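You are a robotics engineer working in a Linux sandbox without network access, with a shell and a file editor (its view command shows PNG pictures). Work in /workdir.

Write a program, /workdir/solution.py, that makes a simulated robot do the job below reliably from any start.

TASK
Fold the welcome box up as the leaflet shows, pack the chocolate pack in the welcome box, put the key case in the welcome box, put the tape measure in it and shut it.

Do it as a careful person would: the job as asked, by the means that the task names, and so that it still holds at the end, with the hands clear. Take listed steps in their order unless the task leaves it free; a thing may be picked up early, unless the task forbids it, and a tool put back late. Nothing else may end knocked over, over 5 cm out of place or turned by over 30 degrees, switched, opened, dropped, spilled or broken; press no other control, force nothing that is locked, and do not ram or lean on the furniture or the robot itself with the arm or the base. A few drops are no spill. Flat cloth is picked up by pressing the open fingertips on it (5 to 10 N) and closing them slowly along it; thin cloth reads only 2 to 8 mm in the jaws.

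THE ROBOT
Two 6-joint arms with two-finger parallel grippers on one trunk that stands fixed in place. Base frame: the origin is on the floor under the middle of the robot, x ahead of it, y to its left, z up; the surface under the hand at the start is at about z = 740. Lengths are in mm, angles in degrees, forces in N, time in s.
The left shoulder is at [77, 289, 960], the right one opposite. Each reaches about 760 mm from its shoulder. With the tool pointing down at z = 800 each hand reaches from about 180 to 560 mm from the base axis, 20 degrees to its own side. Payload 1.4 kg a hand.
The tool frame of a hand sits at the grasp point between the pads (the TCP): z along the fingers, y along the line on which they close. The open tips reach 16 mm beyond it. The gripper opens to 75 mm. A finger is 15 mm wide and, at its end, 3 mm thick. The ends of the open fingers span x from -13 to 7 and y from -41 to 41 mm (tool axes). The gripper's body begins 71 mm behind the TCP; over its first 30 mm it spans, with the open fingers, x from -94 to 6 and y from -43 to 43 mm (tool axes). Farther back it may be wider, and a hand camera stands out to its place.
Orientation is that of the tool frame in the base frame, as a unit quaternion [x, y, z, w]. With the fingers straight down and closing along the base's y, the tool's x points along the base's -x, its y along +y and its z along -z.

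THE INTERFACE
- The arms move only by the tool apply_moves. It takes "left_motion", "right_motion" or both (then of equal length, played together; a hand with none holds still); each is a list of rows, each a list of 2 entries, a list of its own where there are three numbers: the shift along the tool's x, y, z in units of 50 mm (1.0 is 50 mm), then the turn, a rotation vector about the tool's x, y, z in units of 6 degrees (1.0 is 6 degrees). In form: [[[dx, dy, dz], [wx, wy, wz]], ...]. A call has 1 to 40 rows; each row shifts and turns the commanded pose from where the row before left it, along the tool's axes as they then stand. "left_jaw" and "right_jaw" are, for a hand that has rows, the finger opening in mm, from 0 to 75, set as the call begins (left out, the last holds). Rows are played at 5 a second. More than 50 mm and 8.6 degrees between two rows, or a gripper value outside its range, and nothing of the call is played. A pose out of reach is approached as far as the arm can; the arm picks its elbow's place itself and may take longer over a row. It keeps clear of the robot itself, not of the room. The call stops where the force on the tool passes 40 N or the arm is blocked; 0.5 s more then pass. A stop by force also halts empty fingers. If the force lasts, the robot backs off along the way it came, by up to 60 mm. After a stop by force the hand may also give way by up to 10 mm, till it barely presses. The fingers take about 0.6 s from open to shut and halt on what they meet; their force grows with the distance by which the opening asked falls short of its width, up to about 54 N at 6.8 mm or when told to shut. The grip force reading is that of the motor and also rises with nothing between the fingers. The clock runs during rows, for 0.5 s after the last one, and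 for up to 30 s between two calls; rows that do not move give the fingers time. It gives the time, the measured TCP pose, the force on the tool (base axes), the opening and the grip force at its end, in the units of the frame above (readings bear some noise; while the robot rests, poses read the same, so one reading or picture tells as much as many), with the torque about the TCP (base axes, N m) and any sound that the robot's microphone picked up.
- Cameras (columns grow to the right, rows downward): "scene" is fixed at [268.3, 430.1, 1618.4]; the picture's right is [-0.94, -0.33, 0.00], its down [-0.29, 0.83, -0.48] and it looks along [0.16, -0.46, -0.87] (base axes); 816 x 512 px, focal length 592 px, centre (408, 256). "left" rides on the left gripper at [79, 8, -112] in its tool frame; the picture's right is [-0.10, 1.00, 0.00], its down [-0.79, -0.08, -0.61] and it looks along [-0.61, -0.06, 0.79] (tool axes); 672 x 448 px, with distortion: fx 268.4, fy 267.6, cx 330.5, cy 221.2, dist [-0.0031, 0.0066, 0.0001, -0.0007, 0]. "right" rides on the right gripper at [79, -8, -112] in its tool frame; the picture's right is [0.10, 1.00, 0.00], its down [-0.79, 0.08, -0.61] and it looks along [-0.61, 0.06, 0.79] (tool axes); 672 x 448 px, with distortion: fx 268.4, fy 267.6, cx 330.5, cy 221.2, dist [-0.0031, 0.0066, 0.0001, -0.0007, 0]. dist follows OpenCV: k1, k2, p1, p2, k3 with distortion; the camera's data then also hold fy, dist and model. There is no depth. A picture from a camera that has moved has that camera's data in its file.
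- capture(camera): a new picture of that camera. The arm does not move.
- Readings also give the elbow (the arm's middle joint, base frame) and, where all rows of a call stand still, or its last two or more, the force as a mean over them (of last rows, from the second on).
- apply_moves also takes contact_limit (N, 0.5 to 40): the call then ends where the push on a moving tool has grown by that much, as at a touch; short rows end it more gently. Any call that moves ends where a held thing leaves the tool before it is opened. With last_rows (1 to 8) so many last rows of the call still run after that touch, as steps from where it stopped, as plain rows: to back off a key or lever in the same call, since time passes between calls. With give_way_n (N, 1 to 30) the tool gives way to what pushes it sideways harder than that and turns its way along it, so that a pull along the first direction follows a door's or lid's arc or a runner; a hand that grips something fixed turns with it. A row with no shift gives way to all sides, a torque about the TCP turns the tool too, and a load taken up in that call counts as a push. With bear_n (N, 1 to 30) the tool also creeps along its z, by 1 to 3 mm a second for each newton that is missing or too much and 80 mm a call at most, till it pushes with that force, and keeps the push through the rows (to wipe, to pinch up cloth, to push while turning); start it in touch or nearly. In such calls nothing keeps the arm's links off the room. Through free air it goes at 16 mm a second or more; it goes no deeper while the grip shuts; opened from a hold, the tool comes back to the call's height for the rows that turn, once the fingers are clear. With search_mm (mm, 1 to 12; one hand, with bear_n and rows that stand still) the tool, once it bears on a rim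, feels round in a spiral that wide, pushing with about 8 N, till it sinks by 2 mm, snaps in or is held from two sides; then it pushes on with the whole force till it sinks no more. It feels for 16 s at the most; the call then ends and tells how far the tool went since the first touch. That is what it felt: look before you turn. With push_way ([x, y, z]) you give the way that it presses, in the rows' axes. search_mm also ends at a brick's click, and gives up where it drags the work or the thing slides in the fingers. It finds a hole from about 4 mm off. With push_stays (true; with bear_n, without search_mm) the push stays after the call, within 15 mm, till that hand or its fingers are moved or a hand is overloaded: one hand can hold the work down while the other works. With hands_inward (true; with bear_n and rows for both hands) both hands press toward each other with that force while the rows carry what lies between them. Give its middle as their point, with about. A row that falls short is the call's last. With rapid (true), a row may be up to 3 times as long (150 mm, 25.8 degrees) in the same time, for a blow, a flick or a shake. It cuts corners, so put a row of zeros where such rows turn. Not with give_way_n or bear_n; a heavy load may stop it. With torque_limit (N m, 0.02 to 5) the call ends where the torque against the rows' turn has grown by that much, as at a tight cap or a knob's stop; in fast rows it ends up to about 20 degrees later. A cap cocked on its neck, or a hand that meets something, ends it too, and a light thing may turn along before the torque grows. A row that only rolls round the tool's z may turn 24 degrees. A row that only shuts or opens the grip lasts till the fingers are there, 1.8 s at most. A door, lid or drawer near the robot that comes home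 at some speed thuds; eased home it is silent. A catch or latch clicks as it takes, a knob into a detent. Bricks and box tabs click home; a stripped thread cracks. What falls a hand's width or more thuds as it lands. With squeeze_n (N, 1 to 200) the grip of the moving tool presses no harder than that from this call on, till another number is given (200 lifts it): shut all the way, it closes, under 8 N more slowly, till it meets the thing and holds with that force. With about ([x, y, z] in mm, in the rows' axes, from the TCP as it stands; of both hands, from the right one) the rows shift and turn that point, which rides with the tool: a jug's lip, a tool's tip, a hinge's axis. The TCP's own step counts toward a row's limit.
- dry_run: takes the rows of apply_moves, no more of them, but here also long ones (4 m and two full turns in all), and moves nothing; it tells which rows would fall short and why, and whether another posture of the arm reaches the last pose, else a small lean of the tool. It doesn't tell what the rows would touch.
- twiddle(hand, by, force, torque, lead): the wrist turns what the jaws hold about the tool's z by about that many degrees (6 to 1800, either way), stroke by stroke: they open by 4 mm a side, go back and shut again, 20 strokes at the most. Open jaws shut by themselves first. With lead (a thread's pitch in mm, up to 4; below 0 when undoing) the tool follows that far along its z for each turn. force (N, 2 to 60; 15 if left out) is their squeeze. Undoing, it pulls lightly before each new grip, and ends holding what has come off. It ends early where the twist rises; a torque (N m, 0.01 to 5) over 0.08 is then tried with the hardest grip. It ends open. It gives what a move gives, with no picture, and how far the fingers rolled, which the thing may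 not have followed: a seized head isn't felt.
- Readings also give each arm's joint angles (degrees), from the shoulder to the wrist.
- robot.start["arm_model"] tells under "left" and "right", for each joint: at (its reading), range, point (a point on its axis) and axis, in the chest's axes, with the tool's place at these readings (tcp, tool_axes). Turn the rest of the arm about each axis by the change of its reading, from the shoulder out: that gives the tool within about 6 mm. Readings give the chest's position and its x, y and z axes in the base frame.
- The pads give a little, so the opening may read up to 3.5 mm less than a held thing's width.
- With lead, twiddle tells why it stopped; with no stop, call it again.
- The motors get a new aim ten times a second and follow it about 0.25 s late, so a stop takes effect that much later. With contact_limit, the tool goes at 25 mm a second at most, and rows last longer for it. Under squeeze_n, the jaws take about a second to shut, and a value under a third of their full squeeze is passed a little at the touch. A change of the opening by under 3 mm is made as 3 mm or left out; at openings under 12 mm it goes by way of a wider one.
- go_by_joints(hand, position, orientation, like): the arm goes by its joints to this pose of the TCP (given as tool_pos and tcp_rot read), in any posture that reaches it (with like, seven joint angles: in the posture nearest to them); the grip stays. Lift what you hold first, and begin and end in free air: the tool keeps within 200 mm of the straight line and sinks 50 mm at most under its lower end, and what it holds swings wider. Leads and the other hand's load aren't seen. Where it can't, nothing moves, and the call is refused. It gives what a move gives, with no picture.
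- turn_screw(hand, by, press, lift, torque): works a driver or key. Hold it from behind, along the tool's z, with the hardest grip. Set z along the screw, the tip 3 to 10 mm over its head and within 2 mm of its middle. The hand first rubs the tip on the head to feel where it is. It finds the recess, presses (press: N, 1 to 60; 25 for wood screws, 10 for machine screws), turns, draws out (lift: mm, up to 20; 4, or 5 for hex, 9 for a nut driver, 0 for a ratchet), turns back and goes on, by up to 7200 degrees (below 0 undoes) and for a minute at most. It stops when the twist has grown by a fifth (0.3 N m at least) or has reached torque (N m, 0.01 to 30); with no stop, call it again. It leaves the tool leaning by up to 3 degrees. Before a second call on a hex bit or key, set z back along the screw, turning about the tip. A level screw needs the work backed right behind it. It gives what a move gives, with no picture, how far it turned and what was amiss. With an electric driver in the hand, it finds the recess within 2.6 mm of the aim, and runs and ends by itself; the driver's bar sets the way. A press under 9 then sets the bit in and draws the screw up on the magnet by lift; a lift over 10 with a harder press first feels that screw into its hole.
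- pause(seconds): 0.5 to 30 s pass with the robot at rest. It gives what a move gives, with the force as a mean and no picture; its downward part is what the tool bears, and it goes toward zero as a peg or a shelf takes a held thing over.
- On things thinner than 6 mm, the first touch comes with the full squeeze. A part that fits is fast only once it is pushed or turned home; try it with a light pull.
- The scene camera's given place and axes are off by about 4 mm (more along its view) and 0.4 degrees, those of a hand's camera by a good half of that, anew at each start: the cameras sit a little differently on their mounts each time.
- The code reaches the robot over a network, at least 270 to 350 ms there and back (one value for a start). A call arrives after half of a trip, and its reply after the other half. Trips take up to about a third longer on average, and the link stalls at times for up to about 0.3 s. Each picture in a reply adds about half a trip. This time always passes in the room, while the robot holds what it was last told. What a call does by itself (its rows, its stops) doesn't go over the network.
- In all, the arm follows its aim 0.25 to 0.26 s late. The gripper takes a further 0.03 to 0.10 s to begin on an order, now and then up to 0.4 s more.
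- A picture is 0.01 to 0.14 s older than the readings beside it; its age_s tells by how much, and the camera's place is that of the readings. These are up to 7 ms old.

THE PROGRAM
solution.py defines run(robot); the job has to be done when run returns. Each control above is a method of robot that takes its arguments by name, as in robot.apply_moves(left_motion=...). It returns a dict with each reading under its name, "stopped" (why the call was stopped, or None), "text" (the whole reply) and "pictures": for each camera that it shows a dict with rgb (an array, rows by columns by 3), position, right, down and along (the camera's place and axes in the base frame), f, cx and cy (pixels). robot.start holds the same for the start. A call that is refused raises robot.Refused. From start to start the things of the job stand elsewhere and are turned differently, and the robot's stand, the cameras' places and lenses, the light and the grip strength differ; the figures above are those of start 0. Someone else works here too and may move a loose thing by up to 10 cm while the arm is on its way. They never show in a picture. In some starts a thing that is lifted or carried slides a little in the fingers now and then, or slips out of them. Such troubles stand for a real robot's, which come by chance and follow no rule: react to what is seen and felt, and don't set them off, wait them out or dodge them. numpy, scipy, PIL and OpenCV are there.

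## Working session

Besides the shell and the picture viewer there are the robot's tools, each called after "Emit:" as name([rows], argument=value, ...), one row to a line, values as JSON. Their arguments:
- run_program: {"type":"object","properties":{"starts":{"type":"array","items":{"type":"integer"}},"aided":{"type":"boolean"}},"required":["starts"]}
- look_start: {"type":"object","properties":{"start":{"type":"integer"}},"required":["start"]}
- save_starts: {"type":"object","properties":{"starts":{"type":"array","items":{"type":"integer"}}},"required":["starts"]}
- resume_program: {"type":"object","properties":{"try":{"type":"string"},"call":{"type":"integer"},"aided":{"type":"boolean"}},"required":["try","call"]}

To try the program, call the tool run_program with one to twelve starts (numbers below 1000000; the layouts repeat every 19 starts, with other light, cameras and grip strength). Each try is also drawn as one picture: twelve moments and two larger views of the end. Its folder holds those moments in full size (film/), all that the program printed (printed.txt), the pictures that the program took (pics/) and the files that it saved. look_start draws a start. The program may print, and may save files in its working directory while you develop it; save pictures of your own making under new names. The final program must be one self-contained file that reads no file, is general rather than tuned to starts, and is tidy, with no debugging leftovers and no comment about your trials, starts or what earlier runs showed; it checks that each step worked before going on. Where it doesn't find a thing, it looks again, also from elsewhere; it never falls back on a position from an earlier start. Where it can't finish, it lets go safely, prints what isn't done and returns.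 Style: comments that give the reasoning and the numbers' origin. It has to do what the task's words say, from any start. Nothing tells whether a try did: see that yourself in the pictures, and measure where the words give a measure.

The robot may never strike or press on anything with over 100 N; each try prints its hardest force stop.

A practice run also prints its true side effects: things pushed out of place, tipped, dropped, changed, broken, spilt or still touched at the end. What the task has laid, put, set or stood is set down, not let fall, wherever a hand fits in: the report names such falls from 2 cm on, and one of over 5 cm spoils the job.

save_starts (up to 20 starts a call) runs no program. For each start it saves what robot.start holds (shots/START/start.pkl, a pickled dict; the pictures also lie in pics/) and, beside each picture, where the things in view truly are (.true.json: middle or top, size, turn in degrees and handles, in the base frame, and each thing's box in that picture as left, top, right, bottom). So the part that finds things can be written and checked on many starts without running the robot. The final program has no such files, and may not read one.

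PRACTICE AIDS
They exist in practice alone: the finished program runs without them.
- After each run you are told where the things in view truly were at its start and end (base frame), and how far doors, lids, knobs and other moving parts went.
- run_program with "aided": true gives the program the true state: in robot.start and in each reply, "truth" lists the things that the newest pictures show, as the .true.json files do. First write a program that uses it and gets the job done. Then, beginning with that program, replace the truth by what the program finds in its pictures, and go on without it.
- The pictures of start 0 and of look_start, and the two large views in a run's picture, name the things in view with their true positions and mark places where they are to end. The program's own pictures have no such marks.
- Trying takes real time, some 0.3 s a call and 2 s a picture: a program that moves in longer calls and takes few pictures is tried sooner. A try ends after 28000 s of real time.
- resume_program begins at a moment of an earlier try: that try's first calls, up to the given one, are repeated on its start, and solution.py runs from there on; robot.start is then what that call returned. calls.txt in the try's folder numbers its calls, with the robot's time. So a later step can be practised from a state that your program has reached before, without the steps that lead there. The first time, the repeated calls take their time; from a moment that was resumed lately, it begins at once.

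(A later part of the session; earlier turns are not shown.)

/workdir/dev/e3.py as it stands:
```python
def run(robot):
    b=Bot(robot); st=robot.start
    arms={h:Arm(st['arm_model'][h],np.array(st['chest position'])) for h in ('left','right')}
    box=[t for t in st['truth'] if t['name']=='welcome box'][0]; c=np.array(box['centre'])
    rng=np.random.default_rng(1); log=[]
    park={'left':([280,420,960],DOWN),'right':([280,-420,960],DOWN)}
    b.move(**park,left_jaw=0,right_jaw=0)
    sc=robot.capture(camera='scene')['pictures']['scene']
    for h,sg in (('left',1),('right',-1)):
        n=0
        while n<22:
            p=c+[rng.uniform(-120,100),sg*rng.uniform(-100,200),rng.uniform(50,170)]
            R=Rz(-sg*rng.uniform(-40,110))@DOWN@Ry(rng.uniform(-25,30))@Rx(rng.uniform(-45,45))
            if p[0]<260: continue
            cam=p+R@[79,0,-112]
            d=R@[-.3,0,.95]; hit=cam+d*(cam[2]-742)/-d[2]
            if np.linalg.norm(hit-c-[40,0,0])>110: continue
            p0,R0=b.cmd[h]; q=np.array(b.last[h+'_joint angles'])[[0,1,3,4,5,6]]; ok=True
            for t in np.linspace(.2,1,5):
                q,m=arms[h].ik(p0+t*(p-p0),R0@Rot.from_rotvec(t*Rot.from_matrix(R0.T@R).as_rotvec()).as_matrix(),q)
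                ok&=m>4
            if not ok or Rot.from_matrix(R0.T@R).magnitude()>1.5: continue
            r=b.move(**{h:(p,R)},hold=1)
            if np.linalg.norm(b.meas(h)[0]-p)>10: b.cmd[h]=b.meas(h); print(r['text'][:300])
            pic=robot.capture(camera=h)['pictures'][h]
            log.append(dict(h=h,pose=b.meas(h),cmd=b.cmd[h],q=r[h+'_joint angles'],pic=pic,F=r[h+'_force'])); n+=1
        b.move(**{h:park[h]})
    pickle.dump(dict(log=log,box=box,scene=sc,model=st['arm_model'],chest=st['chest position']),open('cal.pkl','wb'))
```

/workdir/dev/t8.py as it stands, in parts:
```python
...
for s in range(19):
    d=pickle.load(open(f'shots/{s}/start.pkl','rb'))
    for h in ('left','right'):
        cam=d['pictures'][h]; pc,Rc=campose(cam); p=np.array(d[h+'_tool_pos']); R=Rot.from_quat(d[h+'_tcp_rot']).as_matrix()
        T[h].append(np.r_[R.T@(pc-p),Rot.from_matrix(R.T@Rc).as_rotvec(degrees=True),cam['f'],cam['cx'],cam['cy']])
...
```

View /tmp/a.png

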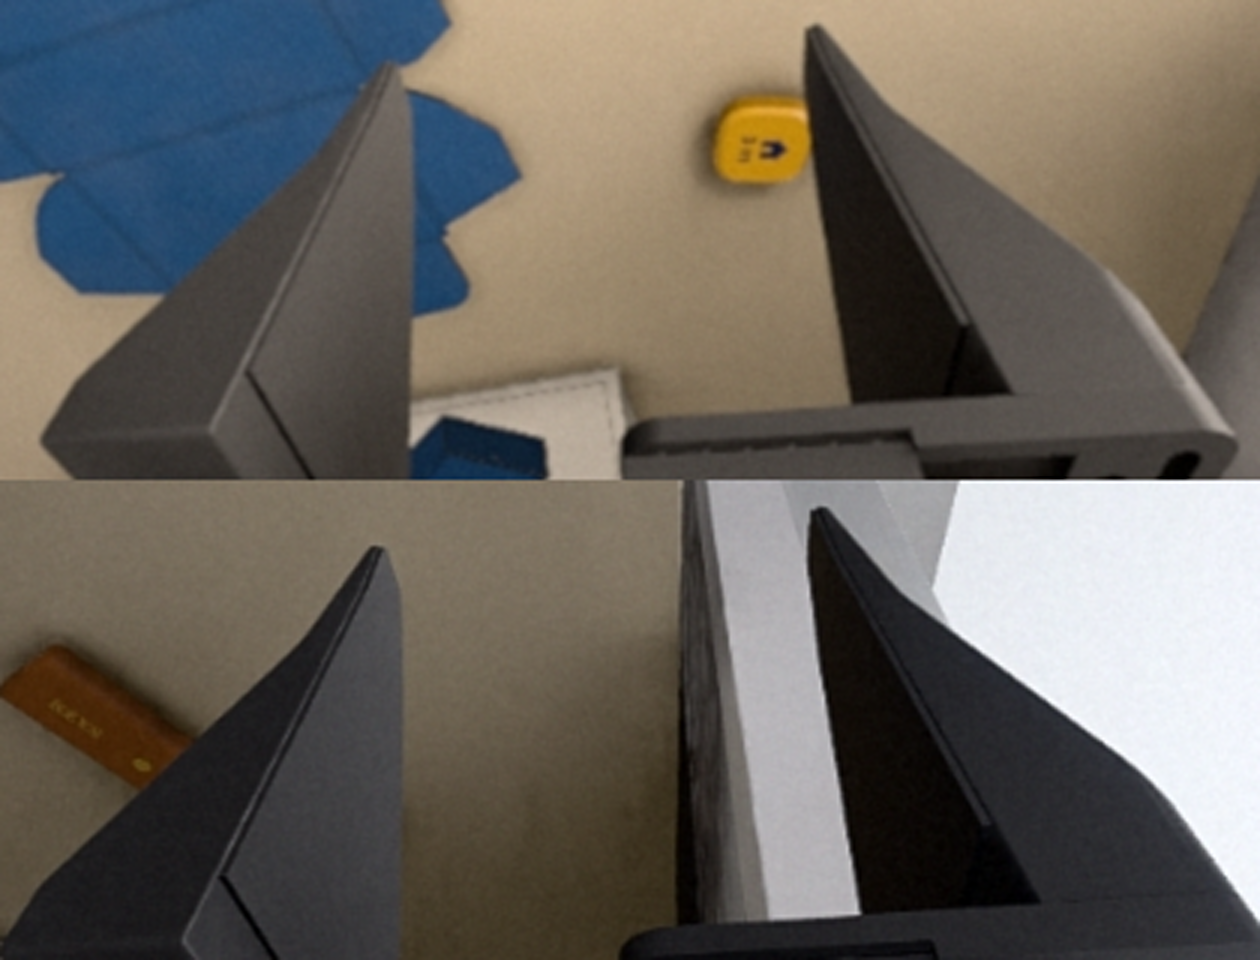

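```bash
mkdir -p /workdir/dev/p; cd /workdir; cat > dev/p/10_geom.py <<'EOF'
import cv2
import numpy as np
from scipy import ndimage
from scipy.optimize import least_squares
from scipy.spatial.transform import Rotation

HANDS = ("left", "right")
SIDE = {"left": 1, "right": -1}
OTHER = {"left": "right", "right": "left"}
TABLE = 740.0   # height of the table; the calibration ties both arms to this plane
CARD = 2.7      # thickness of the card


class GiveUp(Exception):
    """A step could not be done; the text says what is left undone."""


# ---------------------------------------------------------------- poses as 4 x 4 matrices

def pose(position=(0, 0, 0), rotation=None):
    T = np.eye(4)
    T[:3, 3] = position
    if rotation is not None:
        T[:3, :3] = rotation
    return T


def turn(vector):
    """The rotation matrix of a rotation vector in degrees."""
    v = np.radians(np.asarray(vector, float))
    angle = np.sqrt(v @ v)
    if angle < 1e-12:
        return np.eye(3)
    x, y, z = v / angle
    K = np.array([[0, -z, y], [z, 0, -x], [-y, x, 0]])
    return np.eye(3) + np.sin(angle) * K + (1 - np.cos(angle)) * K @ K


def turn_of(R):
    """The rotation vector, in degrees, of a rotation matrix."""
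    return np.degrees(cv2.Rodrigues(np.ascontiguousarray(R))[0].ravel()) if np.trace(R) < 2.9 else \
        np.degrees(np.array([R[2, 1] - R[1, 2], R[0, 2] - R[2, 0], R[1, 0] - R[0, 1]]) * (9 - np.trace(R)) / 12)


def inv(T):
    return pose(-T[:3, :3].T @ T[:3, 3], T[:3, :3].T)


def carry(T, points):
    return np.asarray(points, float) @ T[:3, :3].T + T[:3, 3]


def small(six):
    """A pose from three shifts and a rotation vector."""
    return pose(six[:3], turn(six[3:]))


def gap(A, B):
    """B as seen from A, as three shifts and a rotation vector."""
    D = inv(A) @ B
    return np.r_[D[:3, 3], turn_of(D[:3, :3])]


def between(A, B, t):
    return A @ small(t * gap(A, B))


def unit(v):
    v = np.asarray(v, float)
    return v / np.linalg.norm(v)


def sind(angle):
    return np.sin(np.radians(angle))


def cosd(angle):
    return np.cos(np.radians(angle))


DOWN = np.diag([-1.0, 1.0, -1.0])


def attitude(yaw=0.0, pitch=0.0, roll=0.0):
    """A hand that faces `yaw`, its fingers swung from straight down by `pitch` to its front and `roll` to its left."""
    return turn([0, 0, yaw]) @ turn([roll, 0, 0]) @ turn([0, -pitch, 0]) @ DOWN
EOF
cat > dev/p/20_arm.py <<'EOF'


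# ---------------------------------------------------------------- the arms and their hidden errors

JOINTS = [0, 1, 3, 4, 5, 6]     # the third of the seven listed joints is a fixed dummy
# What a joint lags behind its aim through friction (degrees), as measured in free moves.
JOINT_LAG = np.array([0.08, 0.40, 0.40, 0.28, 0.24, 0.22])
# Spread of an arm's hidden errors: joint zeros, mount of the arm, mount of the hand, sag per N m.
ARM_SPREAD = np.r_[[1.2, 2.5, 2.5, 2.5, 1.5, 2.5], [5] * 3, [0.7] * 3, [2] * 3, [0.5] * 3, [0.01, 0.15, 0.2, 0.6, 0.6, 0.6]]
ARM_STATES = len(ARM_SPREAD)


class Arm:
    """Kinematics of one arm. `errors` turn what the motors read into where the hand truly is."""

    def __init__(self, model, chest):
        self.zero = np.array(model["at"])[JOINTS]
        self.limits = np.array(model["range"])[JOINTS]
        self.points = carry(chest, np.array(model["point"])[JOINTS])
        self.axes = np.array([unit(chest[:3, :3] @ a) for a in np.array(model["axis"])[JOINTS]])
        self.tool = chest @ pose(model["tcp"], Rotation.from_matrix(np.array(model["tool_axes"]).T).as_matrix())

    def forward(self, q):
        """The tool's pose and each joint's point and axis."""
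        R, t, points, axes = np.eye(3), np.zeros(3), [], []
        for point, axis, angle in zip(self.points, self.axes, q - self.zero):
            points.append(R @ point + t)
            axes.append(R @ axis)
            step = turn(axis * angle)
            t, R = t + R @ (point - step @ point), R @ step
        return pose(t, R) @ self.tool, np.array(points), np.array(axes)

    def inverse(self, T, q):
        """Joint angles for a pose, starting from q, and their distance from the nearest stop (below 0: out of reach)."""
        q = np.array(q, float)
        for _ in range(40):
            now, points, axes = self.forward(q)
            miss = np.r_[T[:3, 3] - now[:3, 3], 200 * np.radians(turn_of(T[:3, :3] @ now[:3, :3].T))]
            if miss @ miss < 4e-4:
                return q, min((q - self.limits[:, 0]).min(), (self.limits[:, 1] - q).min())
            J = np.vstack([np.cross(axes, now[:3, 3] - points).T, 200 * axes.T])
            step = np.degrees(np.linalg.solve(J.T @ J + 4 * np.eye(6), J.T @ miss))
            q += step * min(1, 20 / abs(step).max())
        return q, -99.0

    def weight(self, q):
        """Rough torque of the arm's own weight at each joint (N m), from guessed link masses."""
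        T, p, axes = self.forward(q)
        masses = np.array([0, 1.4, 1.0, 0.45, 0.4, 0.7])
        middles = np.array([p[0], (p[1] + p[2]) / 2, (p[2] + p[3]) / 2, p[4], p[5], 0.8 * p[5] + 0.2 * T[:3, 3]])
        levers = np.array([masses[i:] @ (middles[i:] - p[i]) for i in range(6)])
        return (np.cross(levers, [0, 0, -9.81e-3]) * axes).sum(1)

    def mount(self, errors):
        return pose(self.points[0]) @ small(errors[6:12]) @ pose(-self.points[0])

    def true_pose(self, q, errors, weight=None):
        weight = self.weight(q) if weight is None else weight
        return self.mount(errors) @ self.forward(q + errors[:6] + errors[18:] * weight)[0] @ small(errors[12:18])

    def aim(self, T, q, errors):
        """The motor angles that truly bring the hand to T, and their distance from the stops."""
        bent, reach = self.inverse(inv(self.mount(errors)) @ T @ inv(small(errors[12:18])), q + errors[:6])
        q = bent - errors[:6]
        q = q - errors[18:] * self.weight(q)
        return q, -99.0 if reach == -99.0 else min((q - self.limits[:, 0]).min(), (self.limits[:, 1] - q).min())


class Belief:
    """A Kalman filter over both arms' hidden errors, the scene camera's error and the box's place."""

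    PART = {"left": slice(0, ARM_STATES), "right": slice(ARM_STATES, 2 * ARM_STATES),
            "scene": slice(2 * ARM_STATES, 2 * ARM_STATES + 6), "box": slice(2 * ARM_STATES + 6, 2 * ARM_STATES + 9)}

    def __init__(self):
        spread = np.r_[ARM_SPREAD, ARM_SPREAD, [4, 4, 6, 0.4, 0.4, 0.4], [30, 30, 10]]
        self.mean = np.zeros(len(spread))
        self.cov = np.diag(spread ** 2)

    def box(self, mean=None):
        """The box's frame: origin on the table under the middle of its floor, x to its back wall, y to its left."""
        x, y, yaw = (self.mean if mean is None else mean)[self.PART["box"]]
        return pose([x, y, TABLE], turn([0, 0, yaw]))

    def box_moved(self, shift, angle, to=None):
        """Forget the box's place by so many mm and degrees; `to` is where it is thought to be now."""
        part = self.PART["box"]
        self.cov[part, part] += np.diag([shift, shift, angle]) ** 2.0
        if to is not None:
            self.mean[part] = to

    def linear(self, predict, parts):
        """A predicted pose and how it changes with the states of the named parts."""
        T = predict(self.mean)
        H = np.zeros((6, len(self.mean)))
        for part in parts:
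            for i in range(self.PART[part].start, self.PART[part].stop):
                nudged = self.mean.copy()
                nudged[i] += 0.05
                H[:, i] = gap(T, predict(nudged)) / 0.05
        return T, H

    def learn(self, H, prior, change, posterior):
        """Take over a fit that moved a predicted pose by `change` and shrank its covariance to `posterior`."""
        gain = self.cov @ H.T @ np.linalg.inv(prior)
        self.mean = self.mean + gain @ change
        self.cov = self.cov - gain @ (prior - posterior) @ gain.T
        self.cov = (self.cov + self.cov.T) / 2
EOF
cat > dev/p/30_blank.py <<'EOF'


# ---------------------------------------------------------------- the box's panels

# Each panel of the blank: its parent, a point and the direction of its crease (turning about it folds the panel up),
# and its outline, all in the box's frame with the blank flat. Measured from rectified pictures and fitted to 0.3 mm.
# An outline point marked True begins a cut edge that shows against the table.
def _left_panels():
    return {
        "front ear": ("front", (0, 100), (1, 0), [(-62.5, 100, False), (-62.5, 154.7, True), (-110, 154.7, True),
                                                  (-122.7, 131, True), (-125.9, 100, False)]),
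        "back ear": ("back", (0, 100), (1, 0), [(125.9, 100, True), (122.7, 131, True), (110, 154.7, True),
                                                (62.5, 154.7, False), (62.5, 100, False)]),
        "outer": ("floor", (0, 103), (1, 0), [(60, 103, False), (60, 157, True), (60, 172.5, False), (-60, 172.5, True),
                                              (-60, 157, False), (-60, 103, False)]),
        "top": ("outer", (0, 172.5), (1, 0), [(56, 172.5, False), (56, 179.2, False), (-56, 179.2, False),
                                              (-56, 172.5, False)]),
        "inner": ("top", (0, 179.2), (1, 0), [(55.6, 179.2, True), (53, 245.5, True), (42, 245.5, False), (20, 245.5, True),
                                              (-20, 245.5, False), (-42, 245.5, True), (-53, 245.5, True),
                                              (-55.6, 179.2, False)]),
        "wing": ("lid", (0, 92.5), (1, 0), [(235.3, 92.5, True), (214.4, 152.1, True), (177.4, 152.1, True),
                                            (166, 143.4, True), (155, 134.6, True), (140.2, 119, True), (132.5, 104, False),
                                            (131, 92.5, False)]),
    }


PANELS = {
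    "floor": (None, None, None, [(59.3, -103, False), (59.3, 103, False), (-59.3, 103, False), (-59.3, -103, False)]),
    "front": ("floor", (-59.3, 0), (0, 1), [(-59.3, -100, False), (-59.3, 100, False), (-127.5, 100, True), (-127.5, 11, False),
                                            (-118, 5, False), (-118, -5, False), (-127.5, -11, True), (-127.5, -100, False)]),
    "back": ("floor", (59.3, 0), (0, -1), [(127.8, -100, False), (127.8, 100, False), (59.3, 100, False), (59.3, -100, False)]),
    "lid": ("back", (127.8, 0), (0, -1), [(241.5, -92.5, False), (241.5, 92.5, False), (127.8, 92.5, False),
                                          (127.8, -92.5, False)]),
    "tuck": ("lid", (241.5, 0), (0, -1), [(241.5, -87.6, True), (282.4, -87.6, True), (291, -86, True), (298, -81.4, True),
                                          (302.7, -74.4, True), (304.5, -66, True), (304.5, 66, True), (302.7, 74.4, True),
                                          (298, 81.4, True), (291, 86, True), (282.4, 87.6, True), (241.5, 87.6, False)]),
}
for _name, (_parent, _point, _axis, _line) in _left_panels().items():
    _own = _parent in ("outer", "top")
    PANELS["left " + _name] = ("left " * _own + _parent, _point, _axis, _line)
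    # Mirrored and run through backwards, so that every outline goes anticlockwise.
    PANELS["right " + _name] = ("right " * _own + _parent, (0, -_point[1]), (-1, 0),
                                [(x, -y, _line[i - 1][2]) for i, (x, y, _) in reversed(list(enumerate(_line)))])


def panel_poses(angles):
    """Where each panel lies in the box's frame when the creases stand at `angles` (degrees, 0 if not named)."""
    poses = {}
    for name, (parent, point, axis, _) in PANELS.items():
        if parent is None:
            poses[name] = np.eye(4)
        else:
            hinge = np.array([*point, CARD / 2])
            R = turn(np.array([*axis, 0.0]) * angles.get(name, 0.0))
            poses[name] = poses[parent] @ pose(hinge - R @ hinge, R)
    return poses


def edge_points(names, step=5.0, every=False):
    """Points on the panels' cut edges (on all edges with `every`), the outward direction at each and its panel."""
    points, outward, owners = [], [], []
    for name in names:
        line = PANELS[name][3]
        for a, b in zip(line, line[1:] + line[:1]):
            if a[2] or every:
                along = np.array([b[0] - a[0], b[1] - a[1], 0.0])
                count = max(1, int(np.linalg.norm(along) / step))
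                for t in (np.arange(count) + 0.5) / count:
                    points.append(np.array([a[0], a[1], CARD]) + t * along)
                    outward.append(unit([along[1], -along[0], 0]))
                    owners.append(name)
    return np.array(points), np.array(outward), np.array(owners)
EOF
cat > dev/p/40_vision.py <<'EOF'


# ---------------------------------------------------------------- pictures

# The hand cameras' nominal mounts in the tool frame (shift and rotation vector, from the pictures' data).
CAMERA_MOUNT = {"left": small([79.3, 7.9, -112.7, -28.43, -31.38, 91.74]),
                "right": small([79.6, -7.7, -111.9, -30.55, -27.76, 81.08])}
# The corner of each open fingertip that shows highest in a hand's picture, in the tool frame.
TIP_CORNERS = np.array([[4.0, -38.5, 16.0], [4.0, 38.5, 16.0]])


class Picture:
    """A picture with its lens. Points go in and out in the camera's frame (x right, y down, z along)."""

    def __init__(self, name, data):
        self.name = name
        self.rgb = cv2.GaussianBlur(np.asarray(data["rgb"], np.float32), (0, 0), 0.7)
        axes = Rotation.from_matrix(np.c_[data["right"], data["down"], data["along"]]).as_matrix()
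        self.given = pose(data["position"], axes)
        self.focal = np.array([data["f"], data.get("fy", data["f"])])
        self.centre = np.array([data["cx"], data["cy"]]) - 0.5     # to the middles of the pixels
        self.lens = data.get("dist", [0] * 5)
        self.bright = self.rgb.sum(2) + 30
        self.tint = self.rgb[..., 2] - self.rgb[..., 0]            # blue less red: high on the card, low on the table
        self.blue = self.tint / self.bright

    def _distort(self, xy):
        k1, k2, p1, p2, _ = self.lens
        x, y = xy[..., 0], xy[..., 1]
        r2 = np.minimum(x * x + y * y, 4)
        radial = 1 + k1 * r2 + k2 * r2 * r2
        return np.stack([x * radial + 2 * p1 * x * y + p2 * (r2 + 2 * x * x),
                         y * radial + p1 * (r2 + 2 * y * y) + 2 * p2 * x * y], -1)

    def pixels(self, points):
        return self.centre + self.focal * self._distort(points[..., :2] / np.maximum(points[..., 2:], 1e-3))

    def rays(self, pixels):
        seen = (np.asarray(pixels, float) - self.centre) / self.focal
        xy = seen
        for _ in range(4):
            xy = xy + seen - self._distort(xy)
        return np.concatenate([xy, np.ones_like(xy[..., :1])], -1)

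    def sample(self, layer, pixels):
        pixels = np.clip(pixels, -9, 9999).astype(np.float32)
        return cv2.remap(layer, pixels[..., 0], pixels[..., 1], cv2.INTER_LINEAR, borderValue=(np.nan,) * 3)

    def from_above(self, camera, layer, height, xs, ys):
        """A layer of the picture drawn on the level plane at `height`, one row for each x and one column for each y."""
        grid = np.stack(np.broadcast_arrays(xs[:, None], ys[None, :], height), -1)
        return self.sample(layer, self.pixels(carry(inv(camera), grid)))


def camera_shift(opened, shut):
    """How far a hand's camera sits from its nominal mount, from two pictures that differ only in the fingers."""
    gain = np.median((opened.rgb[:150] + 5) / (shut.rgb[:150] + 5), axis=(0, 1))
    change = np.linalg.norm(opened.rgb - gain * shut.rgb, axis=2)
    mount = CAMERA_MOUNT[opened.name]
    tips = []
    for column, row in opened.pixels(carry(inv(mount), TIP_CORNERS)).astype(int):
        window = change[row - 18:row + 24, column - 24:column + 24]
        level = np.percentile(window[-12:], 80)
        labels, _ = ndimage.label(window > 0.4 * level)
        finger = labels == np.bincount(labels[-6:][labels[-6:] > 0], minlength=1).argmax()
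        top = np.argmax(finger.any(1))
        if level < 20 or top < 2 or top > 36:
            return None
        # The shade just behind the tip sets the level whose half marks the tip's end.
        near = np.where(ndimage.binary_dilation(finger, iterations=2), window, 0)[top - 2:top + 6]
        crest = near.max(1)
        tips.append([column - 24 + (near[2:4] ** 2).sum(0) @ np.arange(48) / (near[2:4] ** 2).sum(),
                     row - 18 + top - 2 + np.interp(crest[-2:].mean() / 2, np.maximum.accumulate(crest), np.arange(8))])

    def misfit(shift):
        return np.r_[(opened.pixels(carry(inv(pose(shift) @ mount), TIP_CORNERS)) - tips).ravel() / 0.4, shift / 2.0]

    fit = least_squares(misfit, np.zeros(3))
    return fit.x if fit.cost < 20 else None


def find_card_edges(picture, at, across, reach):
    """Along each line through `at`, the offset in pixels of the sharpest step from blue card to table, or NaN."""
    offsets = np.arange(-reach - 4, reach + 4.1, 0.5)
    lines = at[:, None] + offsets[None, :, None] * across[:, None]
    tint, blue, bright = (picture.sample(layer, lines) for layer in (picture.tint, picture.blue, picture.bright))
    fits = (blue[:, 2:-14] > 0.12) & (blue[:, 16:] < 0.03) & (bright[:, 16:] > 1.1 * bright[:, 2:-14])
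    step = np.nan_to_num(np.where(fits, tint[:, 7:-9] - tint[:, 9:-7], 0))
    best, rows = step.argmax(1), np.arange(len(step))
    k = np.clip(best, 1, step.shape[1] - 2)
    before, peak, after = step[rows, k - 1], step[rows, k], step[rows, k + 1]
    fine = np.clip((before - after) / (2 * (before - 2 * peak + after) - 1e-9), -0.5, 0.5)
    return np.where((peak > 5) & (best == k), offsets[8:-8][k] + 0.5 * fine, np.nan)


def fit_flat_edges(picture, predicted, prior, points, outward):
    """Fit the camera's pose in the box's frame to edge points of the card.

    Gives the change from the predicted pose, its covariance and the number of points that fit."""
    whiten = np.linalg.inv(np.linalg.cholesky(prior))
    along = np.cross([0, 0, 1], outward)
    change, cov = np.zeros(6), prior

    def pixels(change, places):
        return picture.pixels(carry(inv(predicted @ small(change)), places))

    doubt = np.sqrt(np.diag(prior)[:3].max()) + 5 * np.sqrt(np.diag(prior)[3:].max())
    for reach in [r for r in (45, 25, 12) if r < 4 * doubt + 9] + [6, 3, 3]:
        at = pixels(change, points)
        tangent = pixels(change, points + along) - at
        across = tangent[:, ::-1] * [1, -1] / (np.linalg.norm(tangent, axis=1, keepdims=True) + 1e-9)
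        across *= np.sign(((pixels(change, points + outward) - at) * across).sum(1))[:, None]
        found = find_card_edges(picture, at, across, reach)
        good = np.isfinite(found)
        if good.sum() < 12:
            return np.zeros(6), prior, 0
        goal = (at * across).sum(1)[good] + found[good]

        def misses(change):
            return (pixels(change, points[good]) * across[good]).sum(1) - goal

        # Iteratively reweighted least squares; neighbouring points err alike, so each counts as 1.2 px of noise.
        for _ in range(5):
            miss = misses(change)
            J = np.stack([misses(change + 0.01 * e) - miss for e in np.eye(6)], 1) / 0.01
            weight = 1 / (1 + (miss / max(0.5, reach / 4, 1.5 * np.median(abs(miss)))) ** 2) / max(1.2, reach / 3) ** 2
            cov = np.linalg.inv(J.T @ (weight[:, None] * J) + whiten.T @ whiten)
            change = change - cov @ (J.T @ (weight * miss) + whiten.T @ whiten @ change)
    return change, cov, int((abs(misses(change)) < 1.0).sum())


def find_blank(picture, camera):
    """The flat blank's place (x, y, yaw) in a scene picture, by matching its shape at every turn, and the match's worth."""
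    cell = 4.0
    xs, ys = np.arange(-250, 1100, cell), np.arange(-800, 800, cell)
    blue = picture.from_above(camera, picture.blue, TABLE + CARD, xs, ys)
    bright = picture.from_above(camera, picture.bright, TABLE + CARD, xs, ys)
    # Card counts for, bare table against; the grey arms and what is out of view say nothing.
    evidence = np.where(blue > 0.15, 1.0, np.where((blue < -0.025) & (bright > 150), -1.0, 0.0)).astype(np.float32)
    half = 86
    best = (-np.inf, None)
    for yaw in range(-180, 180, 3):
        shape = np.zeros((2 * half + 1,) * 2, np.uint8)
        for _, _, _, line in PANELS.values():
            corners = np.array([p[:2] for p in line]) @ turn([0, 0, yaw])[:2, :2].T
            cv2.fillPoly(shape, [np.round(corners[:, ::-1] / cell + half).astype(np.int32)], 1)
        rim = cv2.dilate(shape, np.ones((9, 9))) - shape
        score = cv2.matchTemplate(evidence, shape.astype(np.float32) - rim, cv2.TM_CCORR) / shape.sum()
        row, column = np.unravel_index(score.argmax(), score.shape)
        if score[row, column] > best[0]:
            best = (score[row, column], np.array([xs[row + half], ys[column + half], yaw], float))
    return best[1], best[0]
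EOF
cat > dev/t9.py <<'EOF'
import glob,pickle,json,time
for f in sorted(glob.glob('dev/p/[1-4]*.py')): exec(open(f).read())
np.set_printoptions(precision=2,suppress=True)
P,N,O=edge_points(PANELS)
for s in range(19):
    d=pickle.load(open(f'shots/{s}/start.pkl','rb')); pic=Picture('scene',d['pictures']['scene'])
    t=time.time(); place,sc=find_blank(pic,pic.given); b=Belief(); b.mean[b.PART['box']]=place
    T,H=b.linear(lambda m: inv(b.box(m))@pic.given@small(m[b.PART['scene']]),['scene','box'])
    prior=H@b.cov@H.T+np.eye(6)*1e-4
    ch,cov,n=fit_flat_edges(pic,T,prior,P,N); b.learn(H,prior,ch,cov)
    tr=[x for x in json.load(open(f'shots/{s}/pics/000_scene.true.json'))['things'] if x['name']=='welcome box']
    print(s,'%.2f'%sc,n,len(P),place,b.mean[-3:],tr and b.mean[-3:]-[*tr[0]['centre'][:2],tr[0]['yaw']+90],'%.1f'%(time.time()-t))
EOF
python3 dev/t9.py
```

```text
0 0.52 184 312 [370. -20. -24.] [373.12 -30.7  -22.79] [-3.88  6.3   0.21] 0.2
1 1.11 262 312 [406. -88.  18.] [398.94 -90.27  17.88] [ 4.94  4.73 -0.12] 0.2
2 1.14 298 312 [370.  40.  -9.] [369.12  36.81  -7.96] [-0.88 -5.19  0.04] 0.2
3 1.08 278 312 [ 462. -104.  -24.] [ 466.97 -101.    -22.33] [-4.03 -1.   -0.33] 0.2
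4 1.04 283 312 [322.  24.   3.] [324.41  30.23   4.12] [-5.59 -3.77  0.12] 0.2
5 0.90 254 312 [350. 148. -27.] [351.46 152.13 -25.92] [-0.54  4.13  0.08] 0.2
6 1.15 288 312 [378.   0.  -6.] [370.76  -3.61  -6.59] [ 2.76  1.39 -0.59] 0.2
7 0.78 214 312 [354. -28.  -6.] [351.14 -26.73  -5.41] [-3.86  6.27 -0.41] 0.2
8 0.94 202 312 [346. -24.   6.] [340.98 -23.71   5.4 ] [-9.02  1.29  0.4 ] 0.2
9 0.94 271 312 [338.  52.   6.] [336.95  66.77   7.25] [0.95 2.77 0.25] 0.2
10 1.16 289 312 [394.  36.  15.] [390.81  34.43  15.  ] [1.81 4.43 0.  ] 0.2
11 1.14 263 312 [354.  12.  15.] [349.65   7.76  15.46] [-11.35   2.76   0.46] 0.2
12 1.18 288 312 [ 414. -140.   12.] [ 407.65 -142.6    11.15] [ 7.65 -1.6  -0.85] 0.2
13 0.45 212 312 [374.  -8. -33.] [377.58  -1.   -32.56] [2.58 5.   0.44] 0.2
14 0.64 226 312 [378. -32.   9.] [380.47 -42.81  10.69] [-2.53 -4.81 -0.31] 0.2
15 1.16 308 312 [ 394. -124.  -24.] [ 393.38 -115.01  -24.51] [ 2.38 -1.01  0.49] 0.2
16 1.04 247 312 [442. -40.   9.] [450.59 -19.46   7.94] [-9.41 11.54 -0.06] 0.2
17 1.12 274 312 [398. -52. -27.] [400.57 -49.25 -26.72] [-1.43  3.75  0.28] 0.2
18 1.09 275 312 [382. -12.  27.] [377.    -0.02  26.57] [ 7.   -1.02 -0.43] 0.2
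```

```bash
cd /workdir; cat > dev/p/50_rig.py <<'EOF'


# ---------------------------------------------------------------- moving the hands by their true poses

TIP = np.array([-3.0, 0.0, 16.0])   # the middle of the shut fingertips' end, in the tool frame
ROW_TIME = 0.2


def tip_at(point, rotation, on_tool=TIP):
    """The tool pose that puts a point of the tool on `point`."""
    return pose(np.asarray(point, float) - rotation @ on_tool, rotation)


class Rig:
    """Both arms and the cameras. Poses are true ones; the hidden errors and the joints' friction are made up for."""

    def __init__(self, robot):
        self.robot, self.reply = robot, robot.start
        axes = Rotation.from_matrix(np.array(self.reply["chest axes"]).T).as_matrix()
        self.arms = {h: Arm(self.reply["arm_model"][h], pose(self.reply["chest position"], axes)) for h in HANDS}
        self.belief = Belief()
        self.camera = dict(CAMERA_MOUNT)
        self.wanted, self.lead, self.command, self.goal = {}, {}, {}, {}
        for hand in HANDS:
            self.take_over(hand)

    def errors(self, hand, mean=None):
        return (self.belief.mean if mean is None else mean)[Belief.PART[hand]]

    def read_pose(self, hand):
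        return pose(self.reply[hand + "_tool_pos"], Rotation.from_quat(self.reply[hand + "_tcp_rot"]).as_matrix())

    def joints(self, hand, read=None):
        """Motor angles, from the tool's pose because that reads finer than the angles do."""
        listed = np.array(self.reply[hand + "_joint angles"])[JOINTS]
        return self.arms[hand].inverse(self.read_pose(hand) if read is None else read, listed)[0]

    def where(self, hand):
        return self.arms[hand].true_pose(self.joints(hand), self.errors(hand))

    def force(self, hand):
        return np.array(self.reply[hand + "_force"], float)

    def width(self, hand):
        return self.reply[hand + "_grip_width"]

    def take_over(self, hand):
        """Rows are steps from the commanded pose, which no reading tells: set it to where the hand is."""
        try:
            self.reply = self.robot.go_by_joints(hand=hand, position=list(self.reply[hand + "_tool_pos"]),
                                                 orientation=list(self.reply[hand + "_tcp_rot"]),
                                                 like=list(self.reply[hand + "_joint angles"]))
        except self.robot.Refused:
            pass
        self.rest(hand)

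    def rest(self, hand):
        self.command[hand], self.wanted[hand] = self.read_pose(hand), self.joints(hand)
        self.lead[hand], self.goal[hand] = np.zeros(6), self.where(hand)

    def reach(self, hand, poses):
        """The least distance of any joint from its stop over these poses (degrees; below 0: out of reach)."""
        q, least = self.wanted[hand], np.inf
        for T in poses:
            q, room = self.arms[hand].aim(T, q, self.errors(hand))
            least = min(least, room)
            if room < 0:
                break
        return least

    def _row(self, hand, q):
        """The row that takes the command to motor angles q plus the lead that friction needs."""
        aim = self.arms[hand].forward(q + self.lead[hand])[0]
        step = gap(self.command[hand], aim)
        self.command[hand], self.wanted[hand] = aim, q
        return [(step[:3] / 50).tolist(), (step[3:] / 6).tolist()]

    def _send(self, rows, jaws, options):
        count = max(len(r) for r in rows.values())
        for first in range(0, count, 40):
            call = {h + "_motion": r[first:first + 40] for h, r in rows.items()}
            call.update({h + "_jaw": float(w) for h, w in jaws.items()})
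            self.reply = self.robot.apply_moves(**call, **options)
            if self.reply["stopped"]:
                for hand in rows:
                    self.rest(hand)
                return False
        return True

    def move(self, paths, speed=120.0, jaws=None, wait=0, **options):
        """Take each hand through its poses (lists of equal length, passed together) at `speed` mm/s.

        Gives False if the call was stopped."""
        jaws = jaws or {}
        paths = {h: [self.goal[h]] + (list(p) if isinstance(p, list) else [p]) for h, p in paths.items()}
        dense = {h: [] for h in paths}
        for leg in range(1, max([len(p) for p in paths.values()], default=0)):
            gaps = [gap(p[leg - 1], p[leg]) for p in paths.values()]
            # A turn counts as 3 mm a degree, and a row may turn 8.6 degrees at most, the lead included.
            count = max(max(np.linalg.norm(g[:3]), 3 * np.linalg.norm(g[3:])) / (speed * ROW_TIME) for g in gaps)
            count = int(np.ceil(max(count, max(np.linalg.norm(g[3:]) for g in gaps) / 6.5, 1e-6)))
            for hand, path in paths.items():
                dense[hand] += [between(path[leg - 1], path[leg], (i + 1) / count) for i in range(count)]
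        angles = {}
        for hand, poses in dense.items():
            q, angles[hand] = self.wanted[hand], []
            for T in poses:
                q, room = self.arms[hand].aim(T, q, self.errors(hand))
                if room < 0.5:
                    raise GiveUp(f"the {hand} hand cannot reach {np.round(T[:3, 3])} (joints {np.round(q)})")
                angles[hand].append(q)
        rows = {}
        for hand, qs in angles.items():
            rows[hand] = []
            for q in qs:
                self.lead[hand] = np.clip(self.lead[hand] + 3 * (q - self.wanted[hand]), -JOINT_LAG, JOINT_LAG)
                rows[hand].append(self._row(hand, q))
            self.goal[hand] = paths[hand][-1]
        still = [[0.0] * 3, [0.0] * 3]
        count = max([len(r) for r in rows.values()], default=0) + wait
        rows = {h: (rows.get(h, []) + [still] * count)[:count] for h in {*rows, *jaws}}
        return self._send(rows, jaws, options)

    def settle(self, *hands, within=0.8):
        """Nudge free hands until the readings put them on their goals."""
        for _ in range(3):
            off = [h for h in hands if np.linalg.norm(gap(self.goal[h], self.where(h))[:3]) > within]
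            if not off:
                return
            rows = {}
            for hand in off:
                q = self.arms[hand].aim(self.goal[hand], self.wanted[hand], self.errors(hand))[0]
                miss, lead = q - self.joints(hand), self.lead[hand]
                # A joint that must turn back first has to cross its friction band.
                back = (miss * lead < 0) & (abs(miss) > 0.08)
                self.lead[hand] = np.clip(np.where(back, 0.7 * np.sign(miss) * JOINT_LAG, lead + 0.8 * miss), -1.5, 1.5)
                rows[hand] = [self._row(hand, q)]
            self._send(rows, {}, {})

    def look(self, name):
        return Picture(name, self.robot.capture(camera=name)["pictures"][name])

    def viewpoint(self, picture):
        """A function from the filter's state to the true pose of the camera that took a picture."""
        if picture.name == "scene":
            return lambda mean: picture.given @ small(mean[Belief.PART["scene"]])
        hand, arm = picture.name, self.arms[picture.name]
        q = self.joints(hand, picture.given @ inv(CAMERA_MOUNT[hand]))
        weight = arm.weight(q)
        return lambda mean: arm.true_pose(q, self.errors(hand, mean), weight) @ self.camera[hand]

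    def sight_blank(self, picture, panels=PANELS):
        """Learn from the edges of panels that lie flat. Gives the number of edge points that fit."""
        camera = self.viewpoint(picture)
        T, H = self.belief.linear(lambda mean: inv(self.belief.box(mean)) @ camera(mean), [picture.name, "box"])
        # Play in the joints shifts a hand's camera by about 0.7 mm and 0.15 degrees from picture to picture.
        play = [0.01] * 6 if picture.name == "scene" else [0.7] * 3 + [0.15] * 3
        prior = H @ self.belief.cov @ H.T + np.diag(play) ** 2
        change, cov, count = fit_flat_edges(picture, T, prior, *edge_points(panels)[:2])
        if count >= 25:
            self.belief.learn(H, prior, change, cov)
        self.last_fit = change
        return count
EOF
cat > dev/dbg.py <<'EOF'


import pickle, base64, time, traceback
np.set_printoptions(precision=1, suppress=True, linewidth=200)
_LOG = open('log.txt', 'w')
def log(*a):
    print(*a, file=_LOG); _LOG.flush()
class Counting:
    def __init__(s, robot, n=0):
        s._r, s.n, s.start, s.Refused, s.truth, s.calls = robot, n, robot.start, robot.Refused, robot.start.get('truth'), []
    def __getattr__(s, name):
        f = getattr(s._r, name)
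        def call(**kw):
            s.n += 1
            r = f(**kw)
            s.truth = r.get('truth') or s.truth
            if r.get('stopped'): log('   #%d STOPPED' % s.n, r['stopped'])
            ex = [l for l in r['text'].split('\n') if not l.startswith(('time_s', 'left_', 'right_', 'left joints', 'right joints', 'chest', 'taken', 'truth', 'stopped'))]
            if ex and name != 'capture': log('   #%d' % s.n, ex)
            return r
        return call
_ABB = {'front wall': 'F', 'back wall': 'B', 'lid': 'lid', 'tuck flap': 'tuck'}
for _s in ('left', 'right'):
    for _a, _b in (('front ear', 'fe'), ('back ear', 'be'), ('outer wall', 'o'), ('wall top', 't'), ('inner wall', 'i'), ('lid wing', 'w')): _ABB[_s + ' ' + _a] = _s[0].upper() + _b
def truth(rig):
    tr = rig.robot.truth or []
    d = {_ABB[t['name'][12:]]: round(t['now']) for t in tr if 'now' in t}
    b = [t for t in tr if t['name'] == 'welcome box']
    return ' '.join('%s=%d' % (k, d[k]) for k in _ABB.values() if k in d and d[k] != 0) + (' box %s %s tilt %s' % (b[0]['centre'], b[0]['yaw'] + 90, b[0].get('tilt')) if b else '')
def state(rig, label='', hands=HANDS):
    B = inv(rig.belief.box()); s = ''
    for h in hands:
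        w = carry(B @ rig.where(h), TIP); g = carry(B @ rig.goal[h], TIP)
        s += ' %s %s d%s F%s' % (h[0].upper(), w, w - g, np.round(B[:3, :3] @ rig.force(h)).astype(int))
    log('#%d %s%s | %s' % (rig.robot.n, label, s, truth(rig)))
def snap(rig, label, *cams):
    for c in cams or ('scene',):
        r = rig.robot.capture(camera=c)['pictures'][c]
        cv2.imwrite('s%03d_%s_%s.png' % (rig.robot.n, label, c[0]), r['rgb'][..., ::-1])
    state(rig, label)
def checkpoint(rig, name, extra=None):
    d = {k: v for k, v in rig.__dict__.items() if k not in ('robot', 'reply', 'arms', 'belief')}
    d['reply'] = {k: v for k, v in rig.reply.items() if k not in ('pictures', 'truth')}
    pickle.dump(dict(d=d, arms={h: a.__dict__ for h, a in rig.arms.items()}, belief=rig.belief.__dict__, n=rig.robot.n, extra=extra), open('ck_%s.pkl' % name, 'wb'))
    log('== checkpoint', name, 'call', rig.robot.n, 't', rig.reply['time_s'])
def restore(robot):
    c = pickle.loads(base64.b64decode(CKPT)); rig = Rig.__new__(Rig); rig.__dict__.update(c['d'])
    rig.robot = Counting(robot, c['n']); rig.arms = {}
    for h, a in c['arms'].items():
        rig.arms[h] = Arm.__new__(Arm); rig.arms[h].__dict__.update(a)
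    rig.belief = Belief(); rig.belief.__dict__.update(c['belief']); rig.extra = c['extra']
    return rig
EOF
cat > dev/build.sh <<'EOF'
#!/bin/bash
# build.sh experiment.py [checkpoint.pkl]
cd /workdir
cat dev/p/*.py dev/dbg.py $1 > solution.py
if [ -n "$2" ]; then echo "CKPT='$(base64 -w0 $2)'" >> solution.py; python3 -c "import pickle;print('resume at call',pickle.load(open('$2','rb'))['n'])"; fi
python3 -m py_compile solution.py
EOF
chmod +x dev/build.sh
cat > dev/p/60_survey.py <<'EOF'


# ---------------------------------------------------------------- finding the blank and calibrating on it

PARK = {h: tip_at([270, 400 * SIDE[h], 930], attitude(-20 * SIDE[h])) for h in HANDS}


def view_of(target, rotation, height):
    """The tool pose from which the hand's camera sees `target` above the fingers, the tips `height` over the table."""
    line = rotation @ unit([-0.33, 0, 0.95])
    lens = rotation @ (np.array([79.0, 0, -112]) - TIP)
    rise = TABLE + height + lens[2] - target[2]
    return tip_at(np.asarray(target) + line * rise / line[2] - lens, rotation)


def calibrate(rig, hand):
    """Picture the blank from postures like those of the work, to learn this arm's hidden errors."""
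    side = SIDE[hand]
    views = [((30, 20), 170, -45, 0, 0), ((20, 60), 110, -10, 0, -30), ((0, 60), 90, -95, 5, 0), ((-40, -40), 80, -60, 10, 25),
             ((60, -60), 90, -40, 25, -20), ((80, 80), 70, -20, 25, 0), ((-30, 130), 60, -70, -10, -15), ((0, 130), 70, 15, 5, -40)]
    for number, ((u, v), height, yaw, pitch, roll) in enumerate(views):
        target = carry(rig.belief.box(), [u, side * v, 0])
        for extra in (0, 10, 20, 30):
            T = view_of(target, attitude(side * yaw, pitch + extra, side * roll), height)
            if rig.reach(hand, [between(rig.goal[hand], T, t) for t in (0.3, 0.6, 1)]) > 5:
                break
        else:
            continue
        rig.move({hand: T}, 160, jaws={hand: 75} if number == 0 else None, wait=2)
        picture = rig.look(hand)
        if number == 0:
            rig.move({}, jaws={hand: 0}, wait=5)
            opened, picture = picture, rig.look(hand)
            shift = camera_shift(opened, picture)
            log(hand, 'camera shift', shift)
            if shift is not None:
                rig.camera[hand] = pose(shift) @ CAMERA_MOUNT[hand]
        count = rig.sight_blank(picture)
        log(hand, number, extra, count, rig.last_fit, rig.belief.mean[-3:])
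    rig.move({hand: PARK[hand]}, 180)


def survey(rig):
    rig.move(dict(PARK), 180)
    picture = rig.look("scene")
    place, worth = find_blank(picture, picture.given)
    rig.belief.box_moved(0, 0, place)
    log(place, worth, rig.sight_blank(picture), rig.belief.mean[-3:])
    for hand in HANDS:
        calibrate(rig, hand)
EOF
cat > dev/e4.py <<'EOF'
def run(robot):
    rig=Rig(Counting(robot)); survey(rig); state(rig,'done'); checkpoint(rig,'cal')
    B=rig.belief.box()
    for h in HANDS:
        R=attitude(-45*SIDE[h])
        rig.move({h:B@tip_at([-10,40*SIDE[h],20],R)},150); state(rig,'above',[h]); rig.settle(h); state(rig,'settled',[h])
        for z in (8,5,3,1,-1,-3,-6,-10,-3,3,8):
            rig.move({h:B@tip_at([-10,40*SIDE[h],z],R)},30,wait=2); state(rig,'z%d'%z,[h])
        rig.move({h:[B@tip_at([-10,40*SIDE[h],60],R),PARK[h]]},150)
EOF
dev/build.sh dev/e4.py
```

```text
(no output)
```

Emit:
run_program(starts=[6], aided=true)

```text
start 6: the program ran to its end; ended at 131 s after 72 calls; force stops 0; side effects: none; picture: runs/005_start6/film.png
truly, at the start (base frame, mm): welcome box middle [368.0, -5.0, 741.0], turned -96.0 degrees; chocolate pack middle [411.0, -416.0, 748.0], turned -123.0 degrees; welcome box inside top [372.0, -6.0, 743.0], turned -96.0 degrees; key case middle [436.0, 300.0, 748.0], turned 118.0 degrees; tape measure middle [299.0, 187.0, 748.0], turned -18.0 degrees; welcome box right outer wall middle [353.0, -142.0, 741.0], turned to -0.0 degrees (shut 90.0, open 0.0); welcome box right front ear middle [263.0, -121.0, 741.0], turned to -0.0 degrees (shut 90.0, open 0.0); welcome box left front ear middle [290.0, 130.0, 741.0], turned to -0.0 degrees (shut 90.0, open 0.0); welcome box right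 wall top middle [349.0, -180.0, 741.0], turned to 0.0 degrees (shut 90.0, open 0.0); welcome box left outer wall middle [383.0, 132.0, 741.0], turned to -0.0 degrees (shut 90.0, open 0.0); welcome box front wall middle [276.0, 5.0, 741.0], turned to 0.0 degrees (shut 90.0, open 0.0); welcome box left wall top middle [387.0, 170.0, 741.0], turned to 0.0 degrees (shut 90.0, open 0.0); welcome box right inner wall middle [345.0, -217.0, 741.0], turned to 0.0 degrees (shut 90.0, open 0.0); welcome box left inner wall middle [391.0, 207.0, 741.0], turned to 0.0 degrees (shut 90.0, open 0.0); welcome box right back ear middle [446.0, -141.0, 741.0], turned to 0.0 degrees (shut 90.0, open 0.0); welcome box back wall middle [461.0, -15.0, 741.0], turned to -0.0 degrees (shut 90.0, open 0.0)
truly, at the end (base frame, mm): welcome box middle [368.0, -5.0, 741.0], turned -96.0 degrees; chocolate pack middle [411.0, -416.0, 748.0], turned -123.0 degrees; welcome box inside top [372.0, -6.0, 743.0], turned -96.0 degrees; key case middle [436.0, 300.0, 748.0], turned 118.0 degrees; tape measure middle [299.0, 187.0, 748.0], turned -18.0 degrees; welcome box right inner wall middle [345.0, -217.0, 741.0], turned to 0.0 degrees (shut 90.0, open 0.0); welcome box left inner wall middle [391.0, 207.0, 741.0], turned to 0.0 degrees (shut 90.0, open 0.0); welcome box right wall top middle [349.0, -180.0, 741.0], turned to 0.0 degrees (shut 90.0, open 0.0); welcome box left wall top middle [387.0, 170.0, 741.0], turned to 0.0 degrees (shut 90.0, open 0.0); welcome box right outer wall middle [353.0, -142.0, 741.0], turned to -0.0 degrees (shut 90.0, open 0.0); welcome box left front ear middle [290.0, 130.0, 741.0], turned to -0.0 degrees (shut 90.0, open 0.0); welcome box right front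 ear middle [263.0, -121.0, 741.0], turned to -0.0 degrees (shut 90.0, open 0.0); welcome box left outer wall middle [383.0, 132.0, 741.0], turned to -0.0 degrees (shut 90.0, open 0.0); welcome box right back ear middle [446.0, -141.0, 741.0], turned to 0.0 degrees (shut 90.0, open 0.0); welcome box left back ear middle [474.0, 110.0, 741.0], turned to 0.0 degrees (shut 90.0, open 0.0); welcome box right lid wing middle [540.0, -142.0, 741.0], turned to 0.0 degrees (shut 90.0, open 0.0)
truly, parts that move: welcome box right outer wall turns from 90 (shut) to 0 (open) degrees: -0 at the start, -0 to -0 on the way, -0 at the end; welcome box right front ear turns from 90 (shut) to 0 (open) degrees: -0 at the start, -0 to -0 on the way, -0 at the end; welcome box left front ear turns from 90 (shut) to 0 (open) degrees: -0 at the start, -0 to -0 on the way, -0 at the end; welcome box right wall top turns from 90 (shut) to 0 (open) degrees: 0 at the start, 0 to 0 on the way, 0 at the end; welcome box left outer wall turns from 90 (shut) to 0 (open) degrees: -0 at the start, -0 to -0 on the way, -0 at the end; welcome box front wall turns from 90 (shut) to 0 (open) degrees: 0 at the start, 0 to 0 on the way, -0 at the end; welcome box left wall top turns from 90 (shut) to 0 (open) degrees: 0 at the start, 0 to 0 on the way, 0 at the end; welcome box right inner wall turns from 90 (shut) to 0 (open) degrees: 0 at the start, 0 to 0 on the way, 0 at the end
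```

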